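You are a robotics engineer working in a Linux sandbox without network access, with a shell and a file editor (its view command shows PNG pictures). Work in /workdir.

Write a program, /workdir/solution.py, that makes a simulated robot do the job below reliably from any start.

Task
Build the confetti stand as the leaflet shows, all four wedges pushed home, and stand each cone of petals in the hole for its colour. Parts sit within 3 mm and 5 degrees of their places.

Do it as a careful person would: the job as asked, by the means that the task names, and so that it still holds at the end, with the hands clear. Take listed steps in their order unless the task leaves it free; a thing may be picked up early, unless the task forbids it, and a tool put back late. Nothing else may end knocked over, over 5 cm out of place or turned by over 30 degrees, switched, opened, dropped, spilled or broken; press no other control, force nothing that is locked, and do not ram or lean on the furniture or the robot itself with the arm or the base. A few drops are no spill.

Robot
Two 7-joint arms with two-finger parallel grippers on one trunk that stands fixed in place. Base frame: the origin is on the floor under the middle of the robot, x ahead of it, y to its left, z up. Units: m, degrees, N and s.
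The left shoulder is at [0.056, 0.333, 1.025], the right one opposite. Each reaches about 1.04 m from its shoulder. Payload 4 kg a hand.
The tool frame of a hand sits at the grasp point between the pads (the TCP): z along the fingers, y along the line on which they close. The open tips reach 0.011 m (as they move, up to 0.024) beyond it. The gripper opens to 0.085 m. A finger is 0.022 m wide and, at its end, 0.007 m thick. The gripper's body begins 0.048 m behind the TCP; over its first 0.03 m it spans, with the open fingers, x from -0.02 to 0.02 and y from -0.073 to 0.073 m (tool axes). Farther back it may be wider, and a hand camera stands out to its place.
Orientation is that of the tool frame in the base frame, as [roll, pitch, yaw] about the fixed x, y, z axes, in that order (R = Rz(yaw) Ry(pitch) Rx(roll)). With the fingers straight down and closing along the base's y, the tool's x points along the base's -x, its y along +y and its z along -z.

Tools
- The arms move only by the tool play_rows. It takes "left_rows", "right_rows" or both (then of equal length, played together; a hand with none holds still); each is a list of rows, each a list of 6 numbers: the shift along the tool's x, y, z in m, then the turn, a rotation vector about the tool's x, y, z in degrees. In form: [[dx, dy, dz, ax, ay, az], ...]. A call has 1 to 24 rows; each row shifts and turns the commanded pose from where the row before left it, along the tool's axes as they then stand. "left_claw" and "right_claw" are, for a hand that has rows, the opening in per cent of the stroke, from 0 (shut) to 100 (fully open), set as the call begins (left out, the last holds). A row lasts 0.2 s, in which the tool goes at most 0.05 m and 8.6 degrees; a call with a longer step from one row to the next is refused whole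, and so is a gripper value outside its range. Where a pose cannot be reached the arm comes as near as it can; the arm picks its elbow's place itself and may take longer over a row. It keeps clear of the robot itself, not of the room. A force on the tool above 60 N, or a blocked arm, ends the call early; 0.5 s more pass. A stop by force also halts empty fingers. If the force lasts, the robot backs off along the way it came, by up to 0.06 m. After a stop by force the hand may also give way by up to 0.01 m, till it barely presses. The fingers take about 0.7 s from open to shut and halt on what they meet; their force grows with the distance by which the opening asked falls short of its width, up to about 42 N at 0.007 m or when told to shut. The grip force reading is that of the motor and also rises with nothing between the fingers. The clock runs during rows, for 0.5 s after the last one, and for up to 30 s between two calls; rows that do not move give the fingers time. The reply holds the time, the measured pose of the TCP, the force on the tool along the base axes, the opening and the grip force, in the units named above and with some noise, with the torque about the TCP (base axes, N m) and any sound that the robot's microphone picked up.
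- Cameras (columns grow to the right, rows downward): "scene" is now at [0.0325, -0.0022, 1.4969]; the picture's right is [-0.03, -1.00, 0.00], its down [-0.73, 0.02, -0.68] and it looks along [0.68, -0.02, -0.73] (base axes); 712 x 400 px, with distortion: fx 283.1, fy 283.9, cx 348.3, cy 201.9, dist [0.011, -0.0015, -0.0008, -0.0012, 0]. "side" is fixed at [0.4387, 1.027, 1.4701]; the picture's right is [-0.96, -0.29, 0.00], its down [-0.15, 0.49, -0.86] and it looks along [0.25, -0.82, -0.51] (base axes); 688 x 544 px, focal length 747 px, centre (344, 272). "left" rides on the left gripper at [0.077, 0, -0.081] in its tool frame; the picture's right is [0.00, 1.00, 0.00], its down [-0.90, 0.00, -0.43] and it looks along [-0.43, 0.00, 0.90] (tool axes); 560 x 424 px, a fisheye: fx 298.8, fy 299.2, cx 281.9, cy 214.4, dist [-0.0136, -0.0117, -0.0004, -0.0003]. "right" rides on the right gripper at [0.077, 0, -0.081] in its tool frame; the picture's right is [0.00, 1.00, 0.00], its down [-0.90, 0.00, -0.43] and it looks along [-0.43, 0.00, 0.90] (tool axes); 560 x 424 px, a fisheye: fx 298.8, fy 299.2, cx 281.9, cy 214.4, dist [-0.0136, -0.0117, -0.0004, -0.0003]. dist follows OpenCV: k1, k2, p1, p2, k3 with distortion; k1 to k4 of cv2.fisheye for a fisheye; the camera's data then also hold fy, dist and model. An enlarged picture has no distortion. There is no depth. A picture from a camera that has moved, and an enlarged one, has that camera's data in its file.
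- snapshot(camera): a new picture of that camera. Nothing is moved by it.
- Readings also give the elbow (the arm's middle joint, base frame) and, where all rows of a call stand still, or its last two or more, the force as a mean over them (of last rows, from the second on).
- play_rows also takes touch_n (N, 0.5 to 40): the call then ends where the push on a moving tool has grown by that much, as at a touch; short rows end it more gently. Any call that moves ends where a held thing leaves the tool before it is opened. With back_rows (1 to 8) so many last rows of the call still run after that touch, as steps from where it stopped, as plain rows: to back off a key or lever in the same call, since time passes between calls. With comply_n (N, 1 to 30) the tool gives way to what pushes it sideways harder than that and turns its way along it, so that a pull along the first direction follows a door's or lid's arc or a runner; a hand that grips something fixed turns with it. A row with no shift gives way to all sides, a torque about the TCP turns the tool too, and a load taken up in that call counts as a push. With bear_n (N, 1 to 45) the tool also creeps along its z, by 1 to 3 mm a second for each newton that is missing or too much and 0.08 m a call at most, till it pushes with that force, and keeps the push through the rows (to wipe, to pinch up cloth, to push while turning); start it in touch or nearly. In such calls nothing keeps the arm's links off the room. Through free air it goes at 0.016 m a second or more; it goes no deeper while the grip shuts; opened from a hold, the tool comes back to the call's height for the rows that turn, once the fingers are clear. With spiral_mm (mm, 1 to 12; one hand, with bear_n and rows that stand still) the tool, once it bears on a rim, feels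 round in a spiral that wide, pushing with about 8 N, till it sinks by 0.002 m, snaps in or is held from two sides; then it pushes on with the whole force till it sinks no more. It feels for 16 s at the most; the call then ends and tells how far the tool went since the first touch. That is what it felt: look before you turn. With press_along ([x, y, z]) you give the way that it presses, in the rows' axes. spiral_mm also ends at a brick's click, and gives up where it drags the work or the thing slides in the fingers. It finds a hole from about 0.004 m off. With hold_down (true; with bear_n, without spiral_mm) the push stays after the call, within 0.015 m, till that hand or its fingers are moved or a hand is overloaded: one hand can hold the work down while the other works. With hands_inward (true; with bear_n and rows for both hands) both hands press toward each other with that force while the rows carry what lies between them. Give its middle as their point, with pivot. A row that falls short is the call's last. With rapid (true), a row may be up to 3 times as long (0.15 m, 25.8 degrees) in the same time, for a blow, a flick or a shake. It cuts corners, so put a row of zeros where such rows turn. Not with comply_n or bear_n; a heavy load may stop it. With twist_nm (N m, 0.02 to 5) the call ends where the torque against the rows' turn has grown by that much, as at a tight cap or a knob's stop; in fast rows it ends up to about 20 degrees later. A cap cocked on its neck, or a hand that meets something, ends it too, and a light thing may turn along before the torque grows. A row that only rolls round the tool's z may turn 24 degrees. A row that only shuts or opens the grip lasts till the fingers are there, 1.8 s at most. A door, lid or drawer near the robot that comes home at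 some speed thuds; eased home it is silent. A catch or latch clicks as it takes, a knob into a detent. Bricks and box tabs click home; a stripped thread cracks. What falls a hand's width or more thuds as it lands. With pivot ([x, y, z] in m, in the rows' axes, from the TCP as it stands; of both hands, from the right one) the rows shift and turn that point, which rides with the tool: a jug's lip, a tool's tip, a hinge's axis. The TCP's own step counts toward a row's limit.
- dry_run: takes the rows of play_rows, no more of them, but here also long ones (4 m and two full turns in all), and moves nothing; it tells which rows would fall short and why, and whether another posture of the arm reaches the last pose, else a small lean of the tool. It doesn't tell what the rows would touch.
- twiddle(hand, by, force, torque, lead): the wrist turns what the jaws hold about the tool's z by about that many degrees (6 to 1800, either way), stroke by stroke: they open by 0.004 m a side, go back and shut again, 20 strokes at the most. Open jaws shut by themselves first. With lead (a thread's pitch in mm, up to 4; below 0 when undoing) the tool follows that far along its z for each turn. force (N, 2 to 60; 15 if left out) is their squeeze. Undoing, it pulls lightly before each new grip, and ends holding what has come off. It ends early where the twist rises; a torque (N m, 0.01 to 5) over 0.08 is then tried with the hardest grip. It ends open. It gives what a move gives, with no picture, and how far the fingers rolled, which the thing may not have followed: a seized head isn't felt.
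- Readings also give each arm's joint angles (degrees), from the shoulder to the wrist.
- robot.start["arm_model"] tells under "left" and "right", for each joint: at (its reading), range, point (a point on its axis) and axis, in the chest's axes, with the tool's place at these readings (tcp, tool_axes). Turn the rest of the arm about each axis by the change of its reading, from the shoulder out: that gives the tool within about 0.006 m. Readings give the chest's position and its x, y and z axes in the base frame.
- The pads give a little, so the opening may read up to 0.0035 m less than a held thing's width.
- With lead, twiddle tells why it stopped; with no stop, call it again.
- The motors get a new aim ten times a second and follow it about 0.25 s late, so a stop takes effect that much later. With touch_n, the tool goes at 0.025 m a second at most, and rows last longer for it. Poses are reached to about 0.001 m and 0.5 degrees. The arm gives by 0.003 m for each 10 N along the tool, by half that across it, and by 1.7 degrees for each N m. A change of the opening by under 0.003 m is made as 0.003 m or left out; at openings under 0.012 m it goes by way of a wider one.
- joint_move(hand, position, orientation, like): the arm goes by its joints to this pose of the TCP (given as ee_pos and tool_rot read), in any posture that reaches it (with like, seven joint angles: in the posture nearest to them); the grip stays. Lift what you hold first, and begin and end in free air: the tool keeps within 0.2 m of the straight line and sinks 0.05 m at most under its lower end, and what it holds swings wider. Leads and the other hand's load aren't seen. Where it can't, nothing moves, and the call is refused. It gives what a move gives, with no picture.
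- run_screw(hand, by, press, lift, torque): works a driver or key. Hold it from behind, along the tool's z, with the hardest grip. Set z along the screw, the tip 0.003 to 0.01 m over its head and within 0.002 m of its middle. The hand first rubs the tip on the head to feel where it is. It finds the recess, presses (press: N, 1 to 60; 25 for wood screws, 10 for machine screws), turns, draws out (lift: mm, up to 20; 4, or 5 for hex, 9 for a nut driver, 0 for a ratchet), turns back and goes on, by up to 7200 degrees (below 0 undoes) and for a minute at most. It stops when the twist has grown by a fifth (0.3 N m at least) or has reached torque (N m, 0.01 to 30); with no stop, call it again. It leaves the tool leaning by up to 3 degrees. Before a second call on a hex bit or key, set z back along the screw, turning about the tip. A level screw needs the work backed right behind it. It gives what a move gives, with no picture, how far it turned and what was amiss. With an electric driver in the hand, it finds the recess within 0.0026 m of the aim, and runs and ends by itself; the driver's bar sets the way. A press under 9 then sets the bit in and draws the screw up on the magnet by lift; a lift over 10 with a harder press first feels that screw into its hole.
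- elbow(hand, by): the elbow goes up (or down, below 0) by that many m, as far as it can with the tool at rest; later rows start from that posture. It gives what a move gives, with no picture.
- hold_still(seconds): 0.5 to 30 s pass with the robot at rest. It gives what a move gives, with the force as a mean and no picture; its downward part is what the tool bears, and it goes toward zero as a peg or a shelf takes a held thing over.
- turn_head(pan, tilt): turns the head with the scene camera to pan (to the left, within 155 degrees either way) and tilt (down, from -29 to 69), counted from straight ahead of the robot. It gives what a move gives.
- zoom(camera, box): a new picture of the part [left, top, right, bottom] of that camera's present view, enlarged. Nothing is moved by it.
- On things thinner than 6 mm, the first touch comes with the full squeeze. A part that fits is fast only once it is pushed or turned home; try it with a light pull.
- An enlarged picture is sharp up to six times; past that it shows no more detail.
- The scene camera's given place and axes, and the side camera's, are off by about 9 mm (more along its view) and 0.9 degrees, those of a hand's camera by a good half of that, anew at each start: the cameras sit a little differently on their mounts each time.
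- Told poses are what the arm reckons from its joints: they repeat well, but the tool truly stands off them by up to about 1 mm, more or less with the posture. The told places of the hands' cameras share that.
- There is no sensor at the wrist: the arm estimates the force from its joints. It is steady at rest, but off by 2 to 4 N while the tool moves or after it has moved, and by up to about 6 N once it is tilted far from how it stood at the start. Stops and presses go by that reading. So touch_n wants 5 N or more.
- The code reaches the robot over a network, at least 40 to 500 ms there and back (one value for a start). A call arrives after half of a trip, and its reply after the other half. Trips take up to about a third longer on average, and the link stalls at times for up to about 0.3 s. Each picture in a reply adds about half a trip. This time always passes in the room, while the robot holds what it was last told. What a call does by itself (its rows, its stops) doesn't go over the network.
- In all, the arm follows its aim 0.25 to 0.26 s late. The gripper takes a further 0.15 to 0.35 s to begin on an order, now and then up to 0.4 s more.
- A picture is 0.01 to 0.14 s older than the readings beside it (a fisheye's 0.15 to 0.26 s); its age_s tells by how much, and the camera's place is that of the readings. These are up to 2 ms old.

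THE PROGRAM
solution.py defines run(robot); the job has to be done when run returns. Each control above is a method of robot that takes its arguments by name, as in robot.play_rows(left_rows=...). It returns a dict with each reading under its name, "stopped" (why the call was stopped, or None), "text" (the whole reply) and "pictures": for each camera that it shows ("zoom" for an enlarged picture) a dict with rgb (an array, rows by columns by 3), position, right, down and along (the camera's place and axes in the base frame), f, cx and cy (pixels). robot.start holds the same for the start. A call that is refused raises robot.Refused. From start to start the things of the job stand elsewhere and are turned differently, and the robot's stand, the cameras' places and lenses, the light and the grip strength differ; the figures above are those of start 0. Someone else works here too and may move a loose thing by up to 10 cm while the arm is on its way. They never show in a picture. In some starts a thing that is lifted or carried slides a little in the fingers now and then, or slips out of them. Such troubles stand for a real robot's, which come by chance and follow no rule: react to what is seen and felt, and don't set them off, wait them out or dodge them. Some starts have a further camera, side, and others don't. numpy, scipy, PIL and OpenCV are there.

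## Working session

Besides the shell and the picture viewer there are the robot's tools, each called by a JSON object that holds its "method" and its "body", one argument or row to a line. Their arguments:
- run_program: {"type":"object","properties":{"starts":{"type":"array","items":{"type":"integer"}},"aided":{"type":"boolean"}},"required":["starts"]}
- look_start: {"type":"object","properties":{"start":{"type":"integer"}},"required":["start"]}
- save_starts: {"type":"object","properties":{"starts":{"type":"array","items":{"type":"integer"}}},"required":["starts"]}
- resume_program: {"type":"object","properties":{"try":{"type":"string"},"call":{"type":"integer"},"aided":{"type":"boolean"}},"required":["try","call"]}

Start 0 reads:
time: 0.0
left_ee_pos: [0.3662, 0.6898, 1.0078]
left_tool_rot: [180.0, -0.1, -180.0]
left_ft_force: [0.0, 0.0, 0.0]
left_wrist_torque: [0.0, 0.0, 0.0]
left_finger_gap: 0.0852
left_gripper_force: 0.2
left_joint angles: [-54.2, 24.4, -6.6, 82.6, 2.9, 73.2, -132.7]
left_elbow: [0.1569, 0.4739, 1.408]
right_ee_pos: [0.4269, -0.1712, 1.0762]
right_tool_rot: [180.0, 0.0, 179.9]
right_ft_force: [0.0, 0.0, 0.0]
right_wrist_torque: [0.0, 0.0, 0.0]
right_finger_gap: 0.0852
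right_gripper_force: 0.1
right_joint angles: [-10.2, 17.4, -45.6, 85.8, 12.4, 82.0, 144.2]
right_elbow: [0.1778, -0.3589, 1.428]
chest position: [-0.0004, 0.0001, 1.0249]
chest axes: [[1.0, -0.0004, 0.0], [0.0004, 1.0, 0.0], [0.0, 0.0, 1.0]]
head pan, tilt: [-1.5, 46.8]
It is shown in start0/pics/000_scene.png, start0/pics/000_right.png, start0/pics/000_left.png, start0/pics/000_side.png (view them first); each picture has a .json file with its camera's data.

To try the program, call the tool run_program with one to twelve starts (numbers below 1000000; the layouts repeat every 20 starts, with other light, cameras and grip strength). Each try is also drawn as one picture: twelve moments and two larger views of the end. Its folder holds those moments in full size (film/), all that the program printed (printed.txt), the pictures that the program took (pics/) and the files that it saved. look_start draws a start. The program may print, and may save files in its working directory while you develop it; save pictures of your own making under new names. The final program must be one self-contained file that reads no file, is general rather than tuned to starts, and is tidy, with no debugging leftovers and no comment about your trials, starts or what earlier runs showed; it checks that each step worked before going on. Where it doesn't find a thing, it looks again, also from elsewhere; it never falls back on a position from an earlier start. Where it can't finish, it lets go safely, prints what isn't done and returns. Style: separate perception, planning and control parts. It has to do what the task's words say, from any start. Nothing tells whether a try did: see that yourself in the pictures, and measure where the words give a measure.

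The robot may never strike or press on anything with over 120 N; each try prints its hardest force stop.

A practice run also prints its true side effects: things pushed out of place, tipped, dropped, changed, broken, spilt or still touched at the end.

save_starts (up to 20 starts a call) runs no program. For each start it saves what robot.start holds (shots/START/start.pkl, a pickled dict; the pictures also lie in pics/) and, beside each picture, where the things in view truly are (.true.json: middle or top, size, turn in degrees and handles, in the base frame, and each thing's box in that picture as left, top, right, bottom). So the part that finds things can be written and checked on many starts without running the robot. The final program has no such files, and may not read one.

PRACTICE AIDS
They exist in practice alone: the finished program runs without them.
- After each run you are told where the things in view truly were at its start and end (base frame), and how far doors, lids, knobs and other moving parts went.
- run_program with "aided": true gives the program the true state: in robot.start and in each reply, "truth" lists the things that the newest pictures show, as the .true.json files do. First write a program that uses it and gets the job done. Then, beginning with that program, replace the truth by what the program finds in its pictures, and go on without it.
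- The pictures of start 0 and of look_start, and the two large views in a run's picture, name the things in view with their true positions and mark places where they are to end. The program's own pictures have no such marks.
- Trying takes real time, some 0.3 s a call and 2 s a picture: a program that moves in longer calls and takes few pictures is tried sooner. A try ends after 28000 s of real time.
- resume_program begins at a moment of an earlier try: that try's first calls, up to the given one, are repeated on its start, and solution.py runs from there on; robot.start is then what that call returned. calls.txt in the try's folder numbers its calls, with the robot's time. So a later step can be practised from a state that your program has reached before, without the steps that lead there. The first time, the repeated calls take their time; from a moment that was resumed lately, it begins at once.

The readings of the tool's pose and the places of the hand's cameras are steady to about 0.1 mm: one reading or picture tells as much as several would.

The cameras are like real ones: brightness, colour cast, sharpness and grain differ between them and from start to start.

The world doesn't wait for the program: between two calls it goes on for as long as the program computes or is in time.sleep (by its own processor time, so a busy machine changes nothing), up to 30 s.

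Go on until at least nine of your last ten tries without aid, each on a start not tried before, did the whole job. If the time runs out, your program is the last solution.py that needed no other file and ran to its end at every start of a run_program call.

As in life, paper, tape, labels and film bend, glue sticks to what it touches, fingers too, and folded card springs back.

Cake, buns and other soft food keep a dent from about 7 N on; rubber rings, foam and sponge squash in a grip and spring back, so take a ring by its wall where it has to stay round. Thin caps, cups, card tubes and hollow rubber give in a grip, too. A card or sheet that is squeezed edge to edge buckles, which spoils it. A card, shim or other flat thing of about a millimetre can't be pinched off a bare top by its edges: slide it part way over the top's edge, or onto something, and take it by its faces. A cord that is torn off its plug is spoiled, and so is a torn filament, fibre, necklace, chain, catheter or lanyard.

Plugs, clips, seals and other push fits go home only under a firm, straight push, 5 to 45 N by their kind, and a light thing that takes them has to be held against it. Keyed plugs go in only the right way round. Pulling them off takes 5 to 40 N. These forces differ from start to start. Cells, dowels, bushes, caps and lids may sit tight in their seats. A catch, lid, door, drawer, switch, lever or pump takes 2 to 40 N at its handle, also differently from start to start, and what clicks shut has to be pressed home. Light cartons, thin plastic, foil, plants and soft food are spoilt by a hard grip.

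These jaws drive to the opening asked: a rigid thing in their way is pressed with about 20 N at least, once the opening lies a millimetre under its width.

```bash
cd /workdir; ls -laR . | head -50; nproc; free -g; python3 -c "import cv2, numpy, scipy; print(cv2.__version__, numpy.__version__, scipy.__version__)"; cat start0/pics/*.json
```

```text
.:
total 16
drwxr-xr-x  4 agent agent 4096 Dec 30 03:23 .
drwxr-xr-x 22 root  root  4096 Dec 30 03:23 ..
drwxr-xr-x  2 agent agent 4096 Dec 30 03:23 pics
drwxr-xr-x  3 agent agent 4096 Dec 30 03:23 start0

./pics:
total 8
drwxr-xr-x 2 agent agent 4096 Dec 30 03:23 .
drwxr-xr-x 4 agent agent 4096 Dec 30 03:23 ..

./start0:
total 12
drwxr-xr-x 3 agent agent 4096 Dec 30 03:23 .
drwxr-xr-x 4 agent agent 4096 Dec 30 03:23 ..
drwxr-xr-x 2 agent agent 4096 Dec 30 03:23 pics

./start0/pics:
total 1740
drwxr-xr-x 2 agent agent   4096 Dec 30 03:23 .
drwxr-xr-x 3 agent agent   4096 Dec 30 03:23 ..
-rw-r--r-- 1 agent agent    272 Jan  1  1970 000_left.json
-rw-r--r-- 1 agent agent 365579 Jan  1  1970 000_left.png
-rw-r--r-- 1 agent agent    275 Jan  1  1970 000_right.json
-rw-r--r-- 1 agent agent 356540 Jan  1  1970 000_right.png
-rw-r--r-- 1 agent agent    279 Jan  1  1970 000_scene.json
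-rw-r--r-- 1 agent agent 388447 Jan  1  1970 000_scene.png
-rw-r--r-- 1 agent agent    196 Jan  1  1970 000_side.json
-rw-r--r-- 1 agent agent 636751 Jan  1  1970 000_side.png
2
               total        used        free      shared  buff/cache   available
Mem:               3           0           3           0           0           3
Swap:              0           0           0
4.12.0 2.3.5 1.16.1
{"position": [0.2898, 0.6899, 1.0887], "right": [0.001, 1.0, 0.0003], "down": [0.9033, -0.0011, 0.429], "along": [0.429, -0.0001, -0.9033], "f": 298.8, "cx": 281.9, "cy": 214.4, "fy": 299.2, "dist": [-0.0136, -0.0117, -0.0004, -0.0003], "model": "fisheye", "age_s": 0.208}{"position": [0.3502, -0.1718, 1.1578], "right": [0.0011, 1.0, 0.0008], "down": [0.9027, -0.0013, 0.4303], "along": [0.4303, 0.0003, -0.9027], "f": 298.8, "cx": 281.9, "cy": 214.4, "fy": 299.2, "dist": [-0.0136, -0.0117, -0.0004, -0.0003], "model": "fisheye", "age_s": 0.232}{"position": [0.0325, -0.0022, 1.4969], "right": [-0.0259, -0.9997, 0.0], "down": [-0.7293, 0.0189, -0.6839], "along": [0.6837, -0.0177, -0.7296], "f": 283.1, "cx": 348.3, "cy": 201.9, "fy": 283.9, "dist": [0.011, -0.0015, -0.0008, -0.0012, 0], "model": "radial", "age_s": 0.027}{"position": [0.4387, 1.027, 1.4701], "right": [-0.9561, -0.2929, 0.0], "down": [-0.149, 0.4863, -0.861], "along": [0.2522, -0.8233, -0.5086], "f": 747.3, "cx": 344.0, "cy": 272.0, "age_s": 0.019}
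```

View /workdir/start0/pics/000_scene.png

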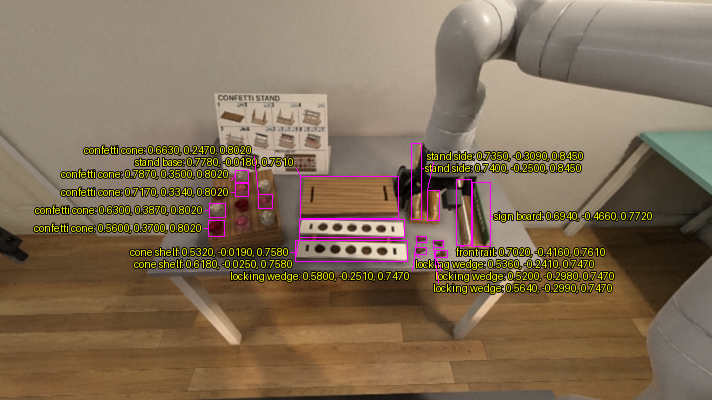

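View /workdir/start0/pics/000_right.png

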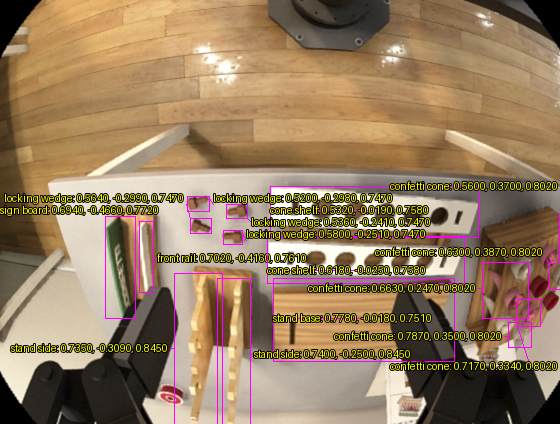

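View /workdir/start0/pics/000_left.png

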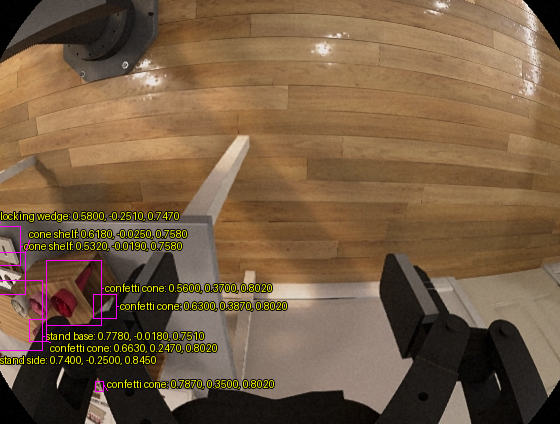

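View /workdir/start0/pics/000_side.png

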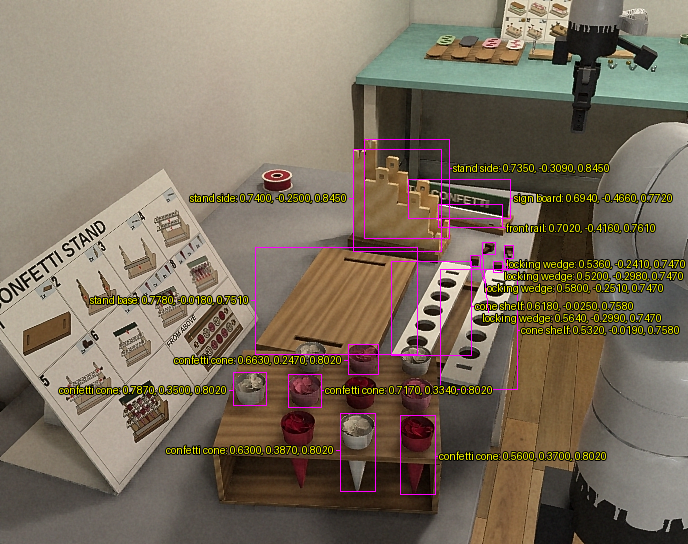

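{"method": "save_starts", "body": {
  "starts": [0,1,2,3,4,5,6,7,8,9,10,11,12,13,14,15,16,17,18,19]
}}

```text
shots/0: start.pkl, pics/000_scene.true.json, pics/000_right.true.json, pics/000_left.true.json, pics/000_side.true.json
shots/1: start.pkl, pics/000_scene.true.json, pics/000_right.true.json, pics/000_left.true.json, pics/000_side.true.json
shots/2: start.pkl, pics/000_scene.true.json, pics/000_right.true.json, pics/000_left.true.json, pics/000_side.true.json
shots/3: start.pkl, pics/000_scene.true.json, pics/000_right.true.json, pics/000_left.true.json, pics/000_side.true.json
shots/4: start.pkl, pics/000_scene.true.json, pics/000_right.true.json, pics/000_left.true.json, pics/000_side.true.json
shots/5: start.pkl, pics/000_scene.true.json, pics/000_right.true.json, pics/000_left.true.json, pics/000_side.true.json
shots/6: start.pkl, pics/000_scene.true.json, pics/000_right.true.json, pics/000_left.true.json, pics/000_side.true.json
shots/7: start.pkl, pics/000_scene.true.json, pics/000_right.true.json, pics/000_left.true.json, pics/000_side.true.json
shots/8: start.pkl, pics/000_scene.true.json, pics/000_right.true.json, pics/000_left.true.json, pics/000_side.true.json
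shots/9: start.pkl, pics/000_scene.true.json, pics/000_right.true.json, pics/000_left.true.json, pics/000_side.true.json
shots/10: start.pkl, pics/000_scene.true.json, pics/000_right.true.json, pics/000_left.true.json, pics/000_side.true.json
shots/11: start.pkl, pics/000_scene.true.json, pics/000_right.true.json, pics/000_left.true.json, pics/000_side.true.json
shots/12: start.pkl, pics/000_scene.true.json, pics/000_right.true.json, pics/000_left.true.json, pics/000_side.true.json
shots/13: start.pkl, pics/000_scene.true.json, pics/000_right.true.json, pics/000_left.true.json, pics/000_side.true.json
shots/14: start.pkl, pics/000_scene.true.json, pics/000_right.true.json, pics/000_left.true.json, pics/000_side.true.json
shots/15: start.pkl, pics/000_scene.true.json, pics/000_right.true.json, pics/000_left.true.json, pics/000_side.true.json
shots/16: start.pkl, pics/000_scene.true.json, pics/000_right.true.json, pics/000_left.true.json, pics/000_side.true.json
shots/17: start.pkl, pics/000_scene.true.json, pics/000_right.true.json, pics/000_left.true.json, pics/000_side.true.json
shots/18: start.pkl, pics/000_scene.true.json, pics/000_right.true.json, pics/000_left.true.json, pics/000_side.true.json
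shots/19: start.pkl, pics/000_scene.true.json, pics/000_right.true.json, pics/000_left.true.json, pics/000_side.true.json
```

```bash
cd /workdir; ls shots/0 shots/0/pics; cat shots/0/pics/000_scene.true.json; echo; python3 -c "
import pickle
s=pickle.load(open('shots/0/start.pkl','rb'))
for k,v in s.items():
    if k=='pictures': 
        for c,p in v.items(): print(c,{a:(b if a!='rgb' else b.shape) for a,b in p.items()})
    else: print(k,':',v)
"
```

```text
shots/0:
pics
start.pkl

shots/0/pics:
000_left.json
000_left.png
000_left.true.json
000_right.json
000_right.png
000_right.true.json
000_scene.json
000_scene.png
000_scene.true.json
000_side.json
000_side.png
000_side.true.json
{"time_s": 0.0, "things": [{"name": "stand base", "centre": [0.778, -0.018, 0.751], "size": [0.34, 0.19, 0.022], "yaw": -90.0, "tilt": 0, "foot_top_z": [0.74, 0.762], "box": [300, 176, 398, 218]}, {"name": "stand side", "centre": [0.74, -0.25, 0.845], "size": [0.009, 0.18, 0.199], "yaw": -94.0, "tilt": 0, "foot_top_z": [0.746, 0.945], "box": [411, 143, 421, 219]}, {"name": "stand side", "centre": [0.735, -0.309, 0.845], "size": [0.009, 0.18, 0.199], "yaw": -94.0, "tilt": 0, "foot_top_z": [0.746, 0.945], "box": [427, 190, 439, 220]}, {"name": "front rail", "centre": [0.702, -0.416, 0.761], "size": [0.31, 0.005, 0.03], "yaw": -9.0, "tilt": 0, "foot_top_z": [0.746, 0.776], "box": [456, 179, 471, 245]}, {"name": "sign board", "centre": [0.694, -0.466, 0.772], "size": [0.31, 0.005, 0.052], "yaw": -9.0, "tilt": 0, "foot_top_z": [0.746, 0.798], "box": [472, 182, 490, 246]}, {"name": "cone shelf", "centre": [0.532, -0.019, 0.758], "size": [0.34, 0.056, 0.009], "yaw": -94.0, "tilt": 0, "foot_top_z": [0.754, 0.763], "box": [295, 240, 407, 261]}, {"name": "locking wedge", "centre": [0.536, -0.241,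 0.747], "size": [0.03, 0.016, 0.015], "yaw": 102.0, "tilt": 0, "foot_top_z": [0.74, 0.755], "box": [415, 247, 426, 254]}, {"name": "locking wedge", "centre": [0.52, -0.298, 0.747], "size": [0.03, 0.016, 0.015], "yaw": -76.0, "tilt": 0, "foot_top_z": [0.74, 0.755], "box": [435, 250, 447, 257]}, {"name": "cone shelf", "centre": [0.618, -0.025, 0.758], "size": [0.34, 0.056, 0.009], "yaw": -94.0, "tilt": 0, "foot_top_z": [0.754, 0.763], "box": [299, 219, 404, 237]}, {"name": "locking wedge", "centre": [0.58, -0.251, 0.747], "size": [0.03, 0.016, 0.015], "yaw": 92.0, "tilt": 0, "foot_top_z": [0.74, 0.755], "box": [416, 236, 426, 242]}, {"name": "locking wedge", "centre": [0.564, -0.299, 0.747], "size": [0.03, 0.016, 0.015], "yaw": -114.0, "tilt": 0, "foot_top_z": [0.74, 0.755], "box": [433, 240, 443, 247]}, {"name": "confetti cone", "centre": [0.63, 0.387, 0.802], "size": [0.042, 0.042, 0.11], "yaw": -77.0, "tilt": 0, "foot_top_z": [0.747, 0.857], "box": [209, 203, 225, 217]}, {"name": "confetti cone", "centre": [0.717, 0.334, 0.802], "size": [0.042, 0.042, 0.11], "yaw": -27.0, "tilt": 0, "foot_top_z": [0.747, 0.857], "box": [235, 183, 248, 196]}, {"name": "confetti cone", "centre": [0.56, 0.37, 0.802], "size": [0.042, 0.042, 0.11], "yaw": 23.0, "tilt": 0, "foot_top_z": [0.747, 0.857], "box": [208, 220, 224, 236]}, {"name": "confetti cone", "centre": [0.663, 0.247, 0.802], "size": [0.042, 0.042, 0.11], "yaw": 73.0, "tilt": 0, "foot_top_z": [0.747, 0.857], "box": [258, 194, 272, 208]}, {"name": "confetti cone", "centre": [0.787, 0.35, 0.802], "size": [0.042, 0.042, 0.11], "yaw": 123.0, "tilt": 0, "foot_top_z": [0.747, 0.857], "box": [235, 170, 248, 182]}]}
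stopped : None
text : time: 0.0
left_ee_pos: [0.3662, 0.6898, 1.0078]
left_tool_rot: [180.0, -0.1, -180.0]
left_ft_force: [0.0, 0.0, 0.0]
left_wrist_torque: [0.0, 0.0, 0.0]
left_finger_gap: 0.0852
left_gripper_force: 0.2
left_joint angles: [-54.2, 24.4, -6.6, 82.6, 2.9, 73.2, -132.7]
left_elbow: [0.1569, 0.4739, 1.408]
right_ee_pos: [0.4269, -0.1712, 1.0762]
right_tool_rot: [180.0, 0.0, 179.9]
right_ft_force: [0.0, 0.0, 0.0]
right_wrist_torque: [0.0, 0.0, 0.0]
right_finger_gap: 0.0852
right_gripper_force: 0.1
right_joint angles: [-10.2, 17.4, -45.6, 85.8, 12.4, 82.0, 144.2]
right_elbow: [0.1778, -0.3589, 1.428]
chest position: [-0.0004, 0.0001, 1.0249]
chest axes: [[1.0, -0.0004, 0.0], [0.0004, 1.0, 0.0], [0.0, 0.0, 1.0]]
head pan, tilt: [-1.5, 46.8]
time : 0.0
left_ee_pos : [0.3662, 0.6898, 1.0078]
left_tool_rot : [180.0, -0.1, -180.0]
left_ft_force : [0.0, 0.0, 0.0]
left_wrist_torque : [0.0, 0.0, 0.0]
left_finger_gap : 0.0852
left_gripper_force : 0.2
left_joint angles : [-54.2, 24.4, -6.6, 82.6, 2.9, 73.2, -132.7]
left_elbow : [0.1569, 0.4739, 1.408]
right_ee_pos : [0.4269, -0.1712, 1.0762]
right_tool_rot : [180.0, 0.0, 179.9]
right_ft_force : [0.0, 0.0, 0.0]
right_wrist_torque : [0.0, 0.0, 0.0]
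right_finger_gap : 0.0852
right_gripper_force : 0.1
right_joint angles : [-10.2, 17.4, -45.6, 85.8, 12.4, 82.0, 144.2]
right_elbow : [0.1778, -0.3589, 1.428]
chest position : [-0.0004, 0.0001, 1.0249]
chest axes : [[1.0, -0.0004, 0.0], [0.0004, 1.0, 0.0], [0.0, 0.0, 1.0]]
head pan, tilt : [-1.5, 46.8]
scene {'position': array([ 0.0325, -0.0022,  1.4969]), 'right': array([-0.0259, -0.9997,  0.    ]), 'down': array([-0.7293,  0.0189, -0.6839]), 'along': array([ 0.6837, -0.0177, -0.7296]), 'f': 283.1, 'cx': 348.3, 'cy': 201.9, 'fy': 283.9, 'dist': array([ 0.011 , -0.0015, -0.0008, -0.0012,  0.    ]), 'model': 'radial', 'age_s': 0.027, 'rgb': (400, 712, 3)}
right {'position': array([ 0.3502, -0.1718,  1.1578]), 'right': array([1.1e-03, 1.0e+00, 8.0e-04]), 'down': array([ 0.9027, -0.0013,  0.4303]), 'along': array([ 4.303e-01,  3.000e-04, -9.027e-01]), 'f': 298.8, 'cx': 281.9, 'cy': 214.4, 'fy': 299.2, 'dist': array([-0.0136, -0.0117, -0.0004, -0.0003]), 'model': 'fisheye', 'age_s': 0.232, 'rgb': (424, 560, 3)}
left {'position': array([0.2898, 0.6899, 1.0887]), 'right': array([1.e-03, 1.e+00, 3.e-04]), 'down': array([ 0.9033, -0.0011,  0.429 ]), 'along': array([ 4.290e-01, -1.000e-04, -9.033e-01]), 'f': 298.8, 'cx': 281.9, 'cy': 214.4, 'fy': 299.2, 'dist': array([-0.0136, -0.0117, -0.0004, -0.0003]), 'model': 'fisheye', 'age_s': 0.208, 'rgb': (424, 560, 3)}
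side {'position': array([0.4387, 1.027 , 1.4701]), 'right': array([-0.9561, -0.2929,  0.    ]), 'down': array([-0.149 ,  0.4863, -0.861 ]), 'along': array([ 0.2522, -0.8233, -0.5086]), 'f': 747.3, 'cx': 344.0, 'cy': 272.0, 'age_s': 0.019, 'rgb': (544, 688, 3)}
arm_model : {'left': {'at': [-54.15, 24.41, -6.6, 82.61, 2.88, 73.18, -132.67], 'range': [[-175.0, 175.0], [-126.0, 126.0], [-175.0, 175.0], [2.0, 145.0], [-175.0, 175.0], [-117.0, 117.0], [-175.0, 175.0]], 'point': [[0.06, 0.33, -0.1284], [0.0556, 0.3331, 0.0], [0.1014, 0.4074, 0.1916], [0.157, 0.4736, 0.3835], [0.297, 0.6159, 0.3233], [0.3659, 0.6903, 0.2926], [0.3659, 0.6902, 0.1251]], 'axis': [[0.0, 0.0, -1.0], [-0.8106, 0.5856, 0.0], [0.242, 0.335, 0.9106], [-0.7439, 0.6666, -0.0475], [0.6489, 0.7034, -0.2901], [-0.7349, 0.6781, 0.0006], [-0.0009, -0.0002, -1.0]], 'slides': [False, False, False, False, False, False, False], 'tcp': [0.3657, 0.6902, -0.0169], 'tool_axes': [[-1.0, 0.0004, 0.0009], [0.0004, 1.0, -0.0002], [-0.0009, -0.0002, -1.0]]}, 'right': {'at': [-10.19, 17.37, -45.58, 85.78, 12.43, 82.03, 144.17], 'range': [[-175.0, 175.0], [-126.0, 126.0], [-175.0, 175.0], [2.0, 145.0], [-175.0, 175.0], [-117.0, 117.0], [-175.0, 175.0]], 'point': [[0.06, -0.33, -0.1284], [0.059, -0.3353, 0.0], [0.1197, -0.3527, 0.2008], [0.178, -0.3586, 0.4029], [0.342, -0.2327, 0.3755], [0.427, -0.1712, 0.3609], [0.427, -0.171, 0.1934]], 'axis': [[0.0, 0.0, 1.0], [0.1769, 0.9842, 0.0], [-0.2938, 0.0528, -0.9544], [-0.5471, 0.8095, 0.2132], [-0.8033, -0.5793, 0.1381], [-0.5849, 0.8111, 0.0], [-0.0005, -0.0003, 1.0]], 'slides': [False, False, False, False, False, False, False], 'tcp': [0.427, -0.171, 0.0514], 'tool_axes': [[-1.0, 0.0006, -0.0005], [0.0006, 1.0, 0.0003], [0.0005, 0.0003, -1.0]]}}
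```

```bash
cd /workdir; python3 -c "
import json,glob,pickle
for s in range(20):
    st=pickle.load(open(f'shots/{s}/start.pkl','rb'))
    print('== start',s, st['left_ee_pos'],st['right_ee_pos'],st['chest position'],st['head pan, tilt'],list(st['pictures']))
    seen={}
    for f in glob.glob(f'shots/{s}/pics/*.true.json'):
        for t in json.load(open(f))['things']:
            seen[(t['name'],tuple(t['centre']))]=t
    for k in sorted(seen):
        t=seen[k]
        print('   ',t['name'],t['centre'],t['size'],t['yaw'],t['tilt'],{a:b for a,b in t.items() if a not in('name','centre','size','yaw','tilt','box','foot_top_z')})
" | head -150
```

```text
== start 0 [0.3662, 0.6898, 1.0078] [0.4269, -0.1712, 1.0762] [-0.0004, 0.0001, 1.0249] [-1.5, 46.8] ['scene', 'right', 'left', 'side']
    cone shelf [0.532, -0.019, 0.758] [0.34, 0.056, 0.009] -94.0 0 {}
    cone shelf [0.618, -0.025, 0.758] [0.34, 0.056, 0.009] -94.0 0 {}
    confetti cone [0.56, 0.37, 0.802] [0.042, 0.042, 0.11] 23.0 0 {}
    confetti cone [0.63, 0.387, 0.802] [0.042, 0.042, 0.11] -77.0 0 {}
    confetti cone [0.663, 0.247, 0.802] [0.042, 0.042, 0.11] 73.0 0 {}
    confetti cone [0.717, 0.334, 0.802] [0.042, 0.042, 0.11] -27.0 0 {}
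    confetti cone [0.787, 0.35, 0.802] [0.042, 0.042, 0.11] 123.0 0 {}
    front rail [0.702, -0.416, 0.761] [0.31, 0.005, 0.03] -9.0 0 {}
    locking wedge [0.52, -0.298, 0.747] [0.03, 0.016, 0.015] -76.0 0 {}
    locking wedge [0.536, -0.241, 0.747] [0.03, 0.016, 0.015] 102.0 0 {}
    locking wedge [0.564, -0.299, 0.747] [0.03, 0.016, 0.015] -114.0 0 {}
    locking wedge [0.58, -0.251, 0.747] [0.03, 0.016, 0.015] 92.0 0 {}
    sign board [0.694, -0.466, 0.772] [0.31, 0.005, 0.052] -9.0 0 {}
    stand base [0.778, -0.018, 0.751] [0.34, 0.19, 0.022] -90.0 0 {}
    stand side [0.735, -0.309, 0.845] [0.009, 0.18, 0.199] -94.0 0 {}
    stand side [0.74, -0.25, 0.845] [0.009, 0.18, 0.199] -94.0 0 {}
== start 1 [0.53, 0.3345, 1.015] [0.5185, -0.1632, 1.0062] [-0.0, -0.0001, 1.0247] [3.0, 48.2] ['scene', 'right', 'left', 'side']
    cone shelf [0.54, -0.034, 0.758] [0.34, 0.056, 0.009] -92.0 0 {}
    cone shelf [0.626, -0.037, 0.758] [0.34, 0.056, 0.009] -92.0 0 {}
    confetti cone [0.557, 0.35, 0.802] [0.042, 0.042, 0.11] 42.0 0 {}
    confetti cone [0.618, 0.388, 0.802] [0.042, 0.042, 0.11] -58.0 0 {}
    confetti cone [0.693, 0.265, 0.802] [0.042, 0.042, 0.11] 92.0 0 {}
    confetti cone [0.717, 0.364, 0.802] [0.042, 0.042, 0.11] -8.0 0 {}
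    confetti cone [0.778, 0.402, 0.802] [0.042, 0.042, 0.11] 142.0 0 {}
    front rail [0.712, -0.418, 0.761] [0.31, 0.005, 0.03] -2.0 0 {}
    locking wedge [0.544, -0.258, 0.747] [0.03, 0.016, 0.015] 108.0 0 {}
    locking wedge [0.596, -0.363, 0.747] [0.03, 0.016, 0.015] -86.0 0 {}
    locking wedge [0.634, -0.351, 0.747] [0.03, 0.016, 0.015] -104.0 0 {}
    locking wedge [0.639, -0.295, 0.747] [0.03, 0.016, 0.015] 91.0 0 {}
    sign board [0.71, -0.468, 0.772] [0.31, 0.005, 0.052] -2.0 0 {}
    stand base [0.793, -0.015, 0.751] [0.34, 0.19, 0.022] -85.0 0 {}
    stand side [0.77, -0.248, 0.845] [0.009, 0.18, 0.199] -87.0 0 {}
    stand side [0.774, -0.308, 0.845] [0.009, 0.18, 0.199] -87.0 0 {}
== start 2 [0.4812, 0.2527, 1.0433] [0.4465, -0.1092, 1.0714] [-0.0, -0.0, 1.0251] [-1.7, 46.3] ['scene', 'right', 'left', 'side']
    cone shelf [0.542, -0.048, 0.758] [0.34, 0.056, 0.009] -89.0 0 {}
    cone shelf [0.628, -0.047, 0.758] [0.34, 0.056, 0.009] -89.0 0 {}
    confetti cone [0.544, 0.359, 0.802] [0.042, 0.042, 0.11] 33.0 0 {}
    confetti cone [0.61, 0.387, 0.802] [0.042, 0.042, 0.11] -67.0 0 {}
    confetti cone [0.665, 0.254, 0.802] [0.042, 0.042, 0.11] 83.0 0 {}
    confetti cone [0.704, 0.348, 0.802] [0.042, 0.042, 0.11] -17.0 0 {}
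    confetti cone [0.771, 0.376, 0.802] [0.042, 0.042, 0.11] 133.0 0 {}
    front rail [0.672, -0.404, 0.761] [0.31, 0.005, 0.03] -8.0 0 {}
    locking wedge [0.512, -0.256, 0.747] [0.03, 0.016, 0.015] 105.0 0 {}
    locking wedge [0.549, -0.334, 0.747] [0.03, 0.016, 0.015] -109.0 0 {}
    locking wedge [0.589, -0.271, 0.747] [0.03, 0.016, 0.015] -120.0 0 {}
    locking wedge [0.643, -0.303, 0.747] [0.03, 0.016, 0.015] 86.0 0 {}
    sign board [0.665, -0.454, 0.772] [0.31, 0.005, 0.052] -8.0 0 {}
    stand base [0.781, -0.011, 0.751] [0.34, 0.19, 0.022] -88.0 0 {}
    stand side [0.769, -0.25, 0.845] [0.009, 0.18, 0.199] -85.0 0 {}
    stand side [0.775, -0.31, 0.845] [0.009, 0.18, 0.199] -85.0 0 {}
== start 3 [0.4712, 0.2708, 1.0723] [0.5256, -0.1361, 0.9957] [0.0001, 0.0001, 1.0249] [2.7, 47.3] ['scene', 'right', 'left', 'side']
    cone shelf [0.528, 0.0, 0.758] [0.34, 0.056, 0.009] -88.0 0 {}
    cone shelf [0.614, 0.003, 0.758] [0.34, 0.056, 0.009] -88.0 0 {}
    confetti cone [0.61, 0.312, 0.802] [0.042, 0.042, 0.11] 31.0 0 {}
    confetti cone [0.618, 0.473, 0.802] [0.042, 0.042, 0.11] -19.0 0 {}
    confetti cone [0.681, 0.438, 0.802] [0.042, 0.042, 0.11] -119.0 0 {}
    confetti cone [0.708, 0.34, 0.802] [0.042, 0.042, 0.11] -69.0 0 {}
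    confetti cone [0.771, 0.304, 0.802] [0.042, 0.042, 0.11] 81.0 0 {}
    front rail [0.703, -0.404, 0.761] [0.31, 0.005, 0.03] -12.0 0 {}
    locking wedge [0.515, -0.245, 0.747] [0.03, 0.016, 0.015] 88.0 0 {}
    locking wedge [0.527, -0.3, 0.747] [0.03, 0.016, 0.015] -96.0 0 {}
    locking wedge [0.563, -0.311, 0.747] [0.03, 0.016, 0.015] -92.0 0 {}
    locking wedge [0.574, -0.253, 0.747] [0.03, 0.016, 0.015] 82.0 0 {}
    sign board [0.693, -0.453, 0.772] [0.31, 0.005, 0.052] -12.0 0 {}
    stand base [0.783, -0.019, 0.751] [0.34, 0.19, 0.022] -87.0 0 {}
    stand side [0.721, -0.242, 0.845] [0.009, 0.18, 0.199] -84.0 0 {}
    stand side [0.727, -0.302, 0.845] [0.009, 0.18, 0.199] -84.0 0 {}
== start 4 [0.4936, 0.2293, 1.0469] [0.5161, -0.1704, 1.0269] [-0.0001, -0.0001, 1.0248] [-0.6, 45.2] ['scene', 'right', 'left', 'side']
    cone shelf [0.545, -0.019, 0.758] [0.34, 0.056, 0.009] -87.0 0 {}
    cone shelf [0.631, -0.015, 0.758] [0.34, 0.056, 0.009] -87.0 0 {}
    confetti cone [0.548, 0.385, 0.802] [0.042, 0.042, 0.11] 30.0 0 {}
    confetti cone [0.615, 0.41, 0.802] [0.042, 0.042, 0.11] -70.0 0 {}
    confetti cone [0.665, 0.275, 0.802] [0.042, 0.042, 0.11] 80.0 0 {}
    confetti cone [0.708, 0.367, 0.802] [0.042, 0.042, 0.11] -20.0 0 {}
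    confetti cone [0.775, 0.392, 0.802] [0.042, 0.042, 0.11] 130.0 0 {}
    front rail [0.731, -0.411, 0.761] [0.31, 0.005, 0.03] 2.0 0 {}
    locking wedge [0.52, -0.246, 0.747] [0.03, 0.016, 0.015] 84.0 0 {}
    locking wedge [0.521, -0.342, 0.747] [0.03, 0.016, 0.015] -78.0 0 {}
    locking wedge [0.582, -0.232, 0.747] [0.03, 0.016, 0.015] 80.0 0 {}
    locking wedge [0.614, -0.314, 0.747] [0.03, 0.016, 0.015] -84.0 0 {}
    sign board [0.733, -0.461, 0.772] [0.31, 0.005, 0.052] 2.0 0 {}
    stand base [0.801, -0.021, 0.751] [0.34, 0.19, 0.022] -86.0 0 {}
    stand side [0.765, -0.309, 0.845] [0.009, 0.18, 0.199] -89.0 0 {}
    stand side [0.765, -0.249, 0.845] [0.009, 0.18, 0.199] -89.0 0 {}
== start 5 [0.4773, 0.2589, 1.0554] [0.4463, -0.1098, 1.0509] [0.0, 0.0001, 1.0247] [-0.9, 46.9] ['scene', 'right', 'left', 'side']
    cone shelf [0.519, -0.022, 0.758] [0.34, 0.056, 0.009] -90.0 0 {}
    cone shelf [0.605, -0.022, 0.758] [0.34, 0.056, 0.009] -90.0 0 {}
    confetti cone [0.576, 0.404, 0.802] [0.042, 0.042, 0.11] 11.0 0 {}
    confetti cone [0.648, 0.405, 0.802] [0.042, 0.042, 0.11] -89.0 0 {}
    confetti cone [0.651, 0.261, 0.802] [0.042, 0.042, 0.11] 61.0 0 {}
    confetti cone [0.721, 0.335, 0.802] [0.042, 0.042, 0.11] -39.0 0 {}
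    confetti cone [0.793, 0.336, 0.802] [0.042, 0.042, 0.11] 111.0 0 {}
    front rail [0.726, -0.417, 0.761] [0.31, 0.005, 0.03] 7.0 0 {}
    locking wedge [0.535, -0.336, 0.747] [0.03, 0.016, 0.015] -110.0 0 {}
    locking wedge [0.556, -0.237, 0.747] [0.03, 0.016, 0.015] 111.0 0 {}
    locking wedge [0.588, -0.332, 0.747] [0.03, 0.016, 0.015] -73.0 0 {}
    locking wedge [0.611, -0.247, 0.747] [0.03, 0.016, 0.015] 85.0 0 {}
    sign board [0.731, -0.466, 0.772] [0.31, 0.005, 0.052] 7.0 0 {}
    stand base [0.806, -0.002, 0.751] [0.34, 0.19, 0.022] -90.0 0 {}
    stand side [0.737, -0.3, 0.845] [0.009, 0.18, 0.199] -93.0 0 {}
    stand side [0.74, -0.24, 0.845] [0.009, 0.18, 0.199] -93.0 0 {}
== start 6 [0.4657, 0.2809, 1.0643] [0.5165, -0.1656, 1.0363] [0.0002, 0.0, 1.0249] [0.8, 47.1] ['scene', 'right', 'left', 'side']
    cone shelf [0.528, 0.019, 0.758] [0.34, 0.056, 0.009] -89.0 0 {}
    cone shelf [0.614, 0.02, 0.758] [0.34, 0.056, 0.009] -89.0 0 {}
    confetti cone [0.576, 0.403, 0.802] [0.042, 0.042, 0.11] 12.0 0 {}
    confetti cone [0.648, 0.405, 0.802] [0.042, 0.042, 0.11] -88.0 0 {}
    confetti cone [0.653, 0.262, 0.802] [0.042, 0.042, 0.11] 62.0 0 {}
    confetti cone [0.722, 0.336, 0.802] [0.042, 0.042, 0.11] -38.0 0 {}
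    confetti cone [0.794, 0.338, 0.802] [0.042, 0.042, 0.11] 112.0 0 {}
    front rail [0.766, -0.399, 0.761] [0.31, 0.005, 0.03] 0.0 0 {}
    locking wedge [0.541, -0.235, 0.747] [0.03, 0.016, 0.015] 70.0 0 {}
    locking wedge [0.55, -0.302, 0.747] [0.03, 0.016, 0.015] -116.0 0 {}
    locking wedge [0.593, -0.215, 0.747] [0.03, 0.016, 0.015] 75.0 0 {}
    locking wedge [0.597, -0.314, 0.747] [0.03, 0.016, 0.015] -71.0 0 {}
    sign board [0.766, -0.449, 0.772] [0.31, 0.005, 0.052] 0.0 0 {}
    stand base [0.78, 0.007, 0.751] [0.34, 0.19, 0.022] -92.0 0 {}
    stand side [0.731, -0.237, 0.845] [0.009, 0.18, 0.199] -86.0 0 {}
    stand side [0.735, -0.297, 0.845] [0.009, 0.18, 0.199] -86.0 0 {}
== start 7 [0.4755, 0.2632, 1.078] [0.5127, -0.1816, 1.0201] [0.0002, -0.0001, 1.0249] [-3.5, 45.7] ['scene', 'right', 'left', 'side']
    cone shelf [0.533, -0.012, 0.758] [0.34, 0.056, 0.009] -91.0 0 {}
    cone shelf [0.619, -0.014, 0.758] [0.34, 0.056, 0.009] -91.0 0 {}
    confetti cone [0.545, 0.372, 0.802] [0.042, 0.042, 0.11] 20.0 0 {}
    confetti cone [0.616, 0.384, 0.802] [0.042, 0.042, 0.11] -80.0 0 {}
    confetti cone [0.641, 0.242, 0.802] [0.042, 0.042, 0.11] 70.0 0 {}
    confetti cone [0.7, 0.325, 0.802] [0.042, 0.042, 0.11] -30.0 0 {}
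    confetti cone [0.771, 0.337, 0.802] [0.042, 0.042, 0.11] 120.0 0 {}
    front rail [0.742, -0.412, 0.761] [0.31, 0.005, 0.03] -1.0 0 {}
    locking wedge [0.535, -0.219, 0.747] [0.03, 0.016, 0.015] 72.0 0 {}
    locking wedge [0.558, -0.292, 0.747] [0.03, 0.016, 0.015] -121.0 0 {}
    locking wedge [0.613, -0.253, 0.747] [0.03, 0.016, 0.015] -65.0 0 {}
    locking wedge [0.643, -0.308, 0.747] [0.03, 0.016, 0.015] 85.0 0 {}
    sign board [0.741, -0.462, 0.772] [0.31, 0.005, 0.052] -1.0 0 {}
    stand base [0.788, -0.016, 0.751] [0.34, 0.19, 0.022] -94.0 0 {}
    stand side [0.772, -0.303, 0.845] [0.009, 0.18, 0.199] -100.0 0 {}
    stand side [0.782, -0.244, 0.845] [0.009, 0.18, 0.199] -100.0 0 {}
== start 8 [0.4578, 0.2932, 1.0379] [0.5004, -0.2119, 1.0486] [0.0001, 0.0001, 1.0247] [-6.6, 37.8] ['scene', 'right', 'left', 'side']
    cone shelf [0.544, -0.008, 0.758] [0.34, 0.056, 0.009] -91.0 0 {}
    cone shelf [0.63, -0.01, 0.758] [0.34, 0.056, 0.009] -91.0 0 {}
    confetti cone [0.584, 0.394, 0.802] [0.042, 0.042, 0.11] 2.0 0 {}
    confetti cone [0.635, 0.241, 0.802] [0.042, 0.042, 0.11] 52.0 0 {}
    confetti cone [0.656, 0.384, 0.802] [0.042, 0.042, 0.11] -98.0 0 {}
    confetti cone [0.717, 0.303, 0.802] [0.042, 0.042, 0.11] -48.0 0 {}
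    confetti cone [0.788, 0.293, 0.802] [0.042, 0.042, 0.11] 102.0 0 {}
    front rail [0.755, -0.412, 0.761] [0.31, 0.005, 0.03] 6.0 0 {}
    locking wedge [0.547, -0.217, 0.747] [0.03, 0.016, 0.015] 93.0 0 {}
    locking wedge [0.548, -0.28, 0.747] [0.03, 0.016, 0.015] -103.0 0 {}
    locking wedge [0.56, -0.348, 0.747] [0.03, 0.016, 0.015] -121.0 0 {}
    locking wedge [0.618, -0.221, 0.747] [0.03, 0.016, 0.015] 64.0 0 {}
    sign board [0.76, -0.462, 0.772] [0.31, 0.005, 0.052] 6.0 0 {}Traceback (most recent call last):
  File "<string>", line 12, in <module>
    print('   ',t['name'],t['centre'],t['size'],t['yaw'],t['tilt'],{a:b for a,b in t.items() if a not in('name','centre','size','yaw','tilt','box','foot_top_z')})
    ~~~~~^^^^^^^^^^^^^^^^^^^^^^^^^^^^^^^^^^^^^^^^^^^^^^^^^^^^^^^^^^^^^^^^^^^^^^^^^^^^^^^^^^^^^^^^^^^^^^^^^^^^^^^^^^^^^^^^^^^^^^^^^^^^^^^^^^^^^^^^^^^^^^^^^^^^^^^^^
BrokenPipeError: [Errno 32] Broken pipe
```

```bash
cd /workdir; python3 -c "
import cv2,numpy as np
ims=[cv2.imread(f'shots/{s}/pics/000_scene.png') for s in range(20)]
print([i.shape for i in ims])
ims=[cv2.resize(i[60:330,130:580],None,fx=1.1,fy=1.1) for i in ims]
cv2.imwrite('/tmp/all.png',np.vstack([np.hstack(ims[i*4:i*4+4]) for i in range(5)]))
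"
```

```text
[(400, 712, 3), (400, 712, 3), (400, 712, 3), (400, 712, 3), (400, 712, 3), (400, 712, 3), (400, 712, 3), (400, 712, 3), (400, 712, 3), (400, 712, 3), (400, 712, 3), (400, 712, 3), (400, 712, 3), (400, 712, 3), (400, 712, 3), (400, 712, 3), (400, 712, 3), (400, 712, 3), (400, 712, 3), (400, 712, 3)]
```

View /tmp/all.png

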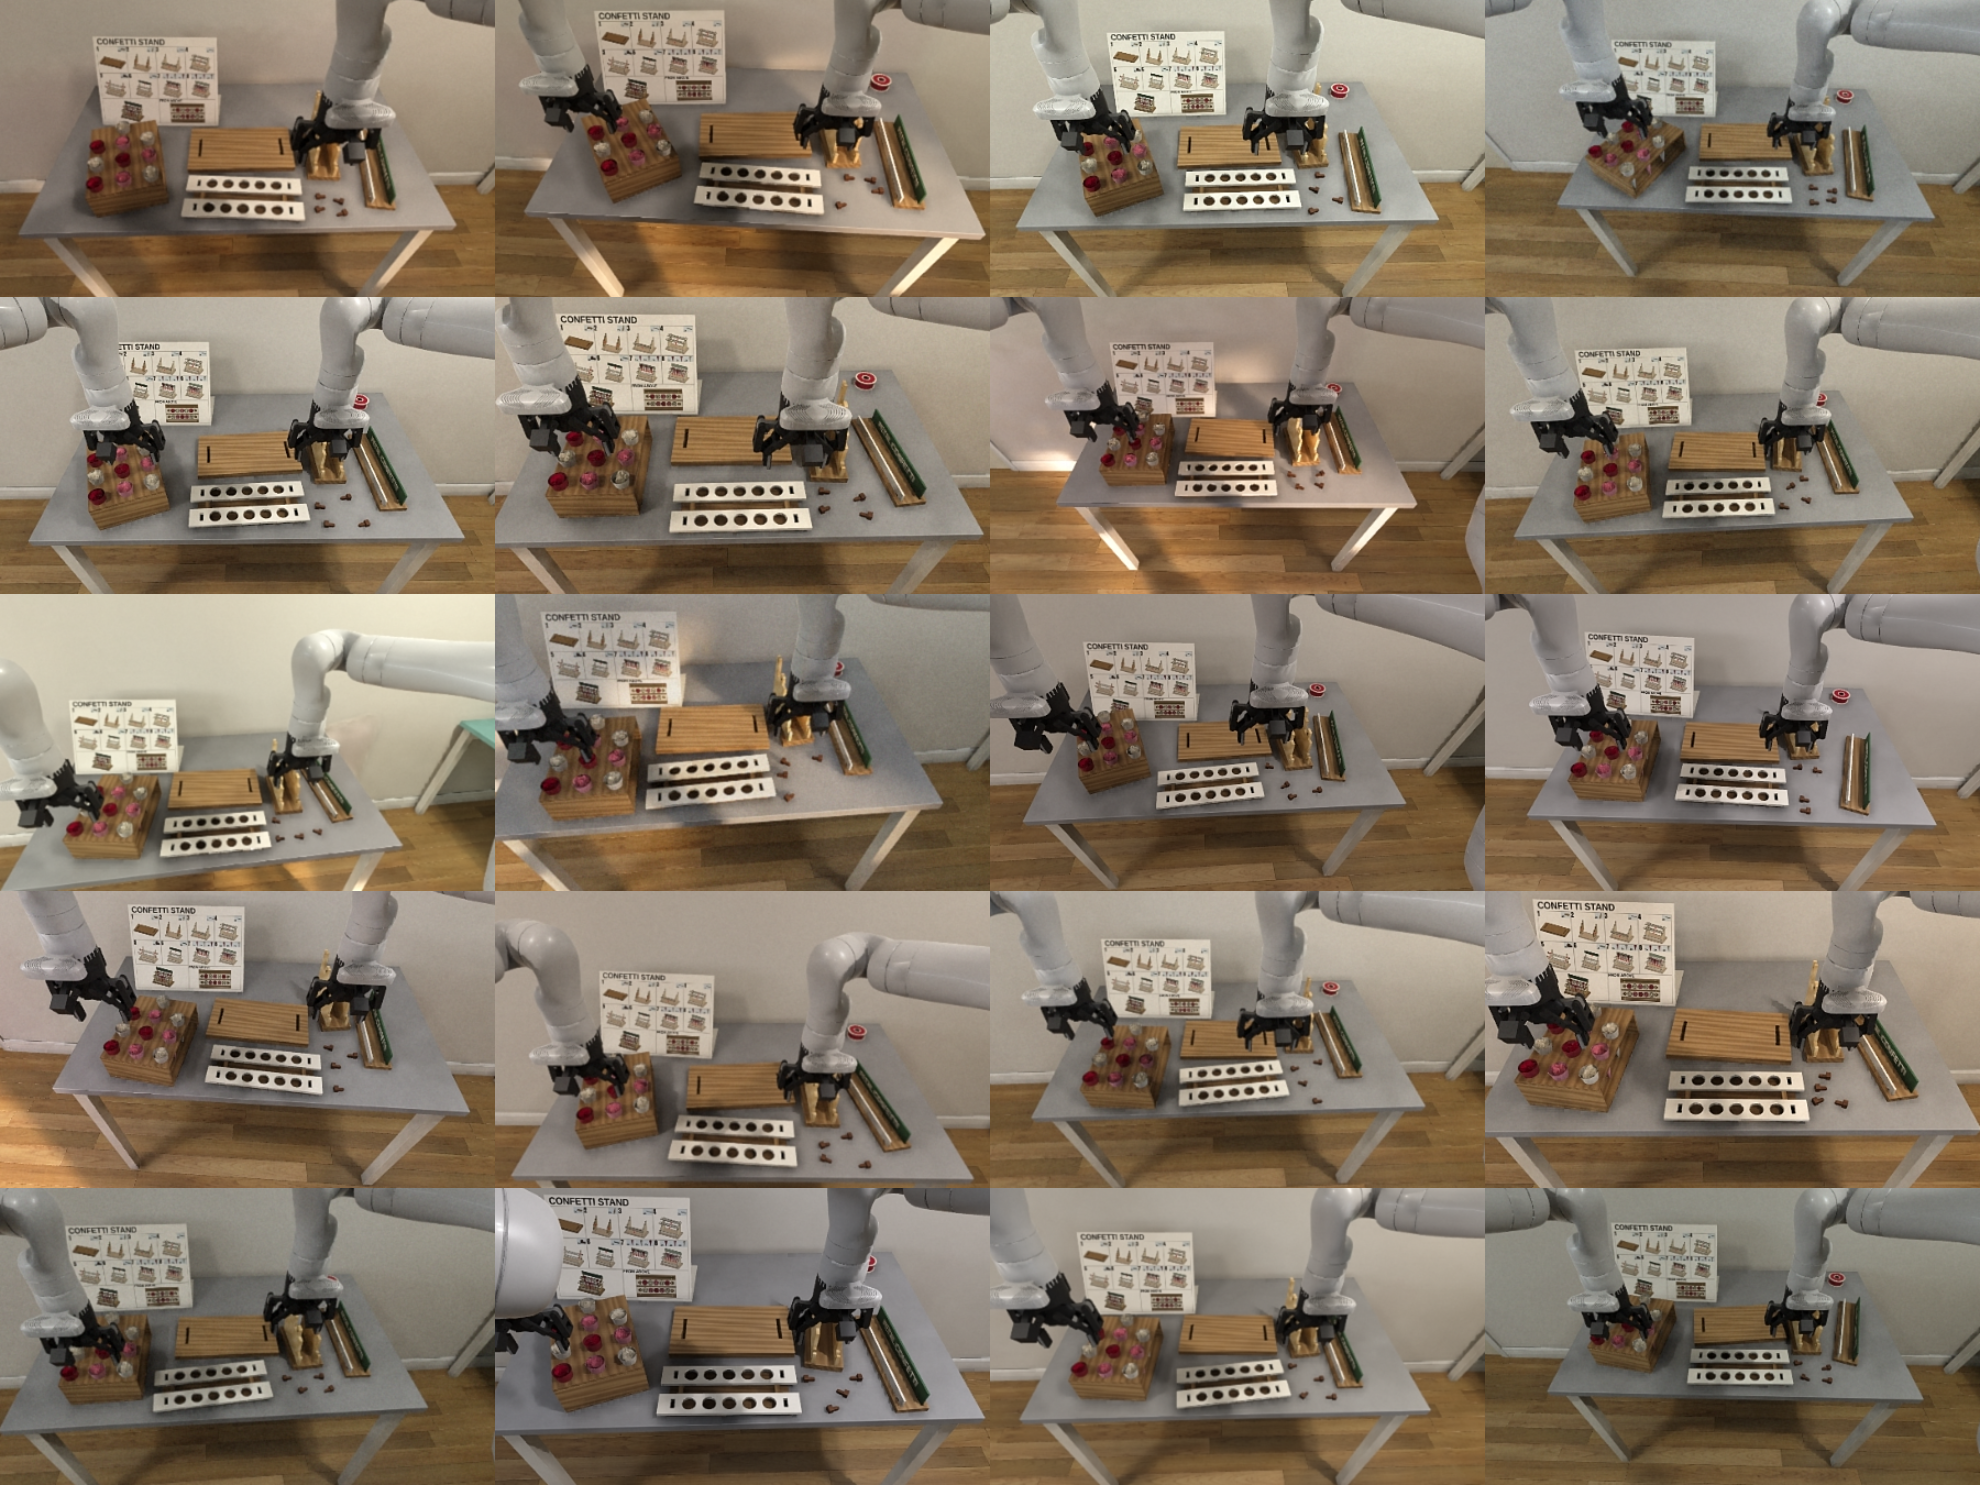

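```bash
cd /workdir; cat > solution.py <<'EOF'
import numpy as np, cv2, pickle
def save(name, p):
    cv2.imwrite(name+'.png', p['rgb'][:,:,::-1])
def run(robot):
    print([m for m in dir(robot) if not m.startswith('_')])
    def z(name, cam, box):
        r = robot.zoom(camera=cam, box=box)
        p = r['pictures']['zoom']
        print(name, {k:(v if k!='rgb' else v.shape) for k,v in p.items()}, r['text'])
        save(name, p)
    z('leaf','scene',[205,85,340,185])
    z('leaf_a','scene',[210,100,275,150])
    z('leaf_b','scene',[268,100,333,150])
    z('leaf_c','scene',[235,140,335,180])
    z('s_leaf1','side',[0,170,150,360])
    z('s_leaf2','side',[100,170,260,380])
    z('s_leaf3','side',[20,320,200,480])
    z('s_sides','side',[330,130,470,270])
    z('s_wedges','side',[455,225,535,285])
    z('s_sign','side',[400,160,530,250])
    z('s_shelf','side',[380,250,520,400])
    z('s_tray','side',[210,330,450,520])
    z('r_wedges','right',[175,180,265,260])
    z('r_sides','right',[150,250,280,424])
    z('r_sign','right',[80,200,180,330])
EOF
```

```text
(no output)
```

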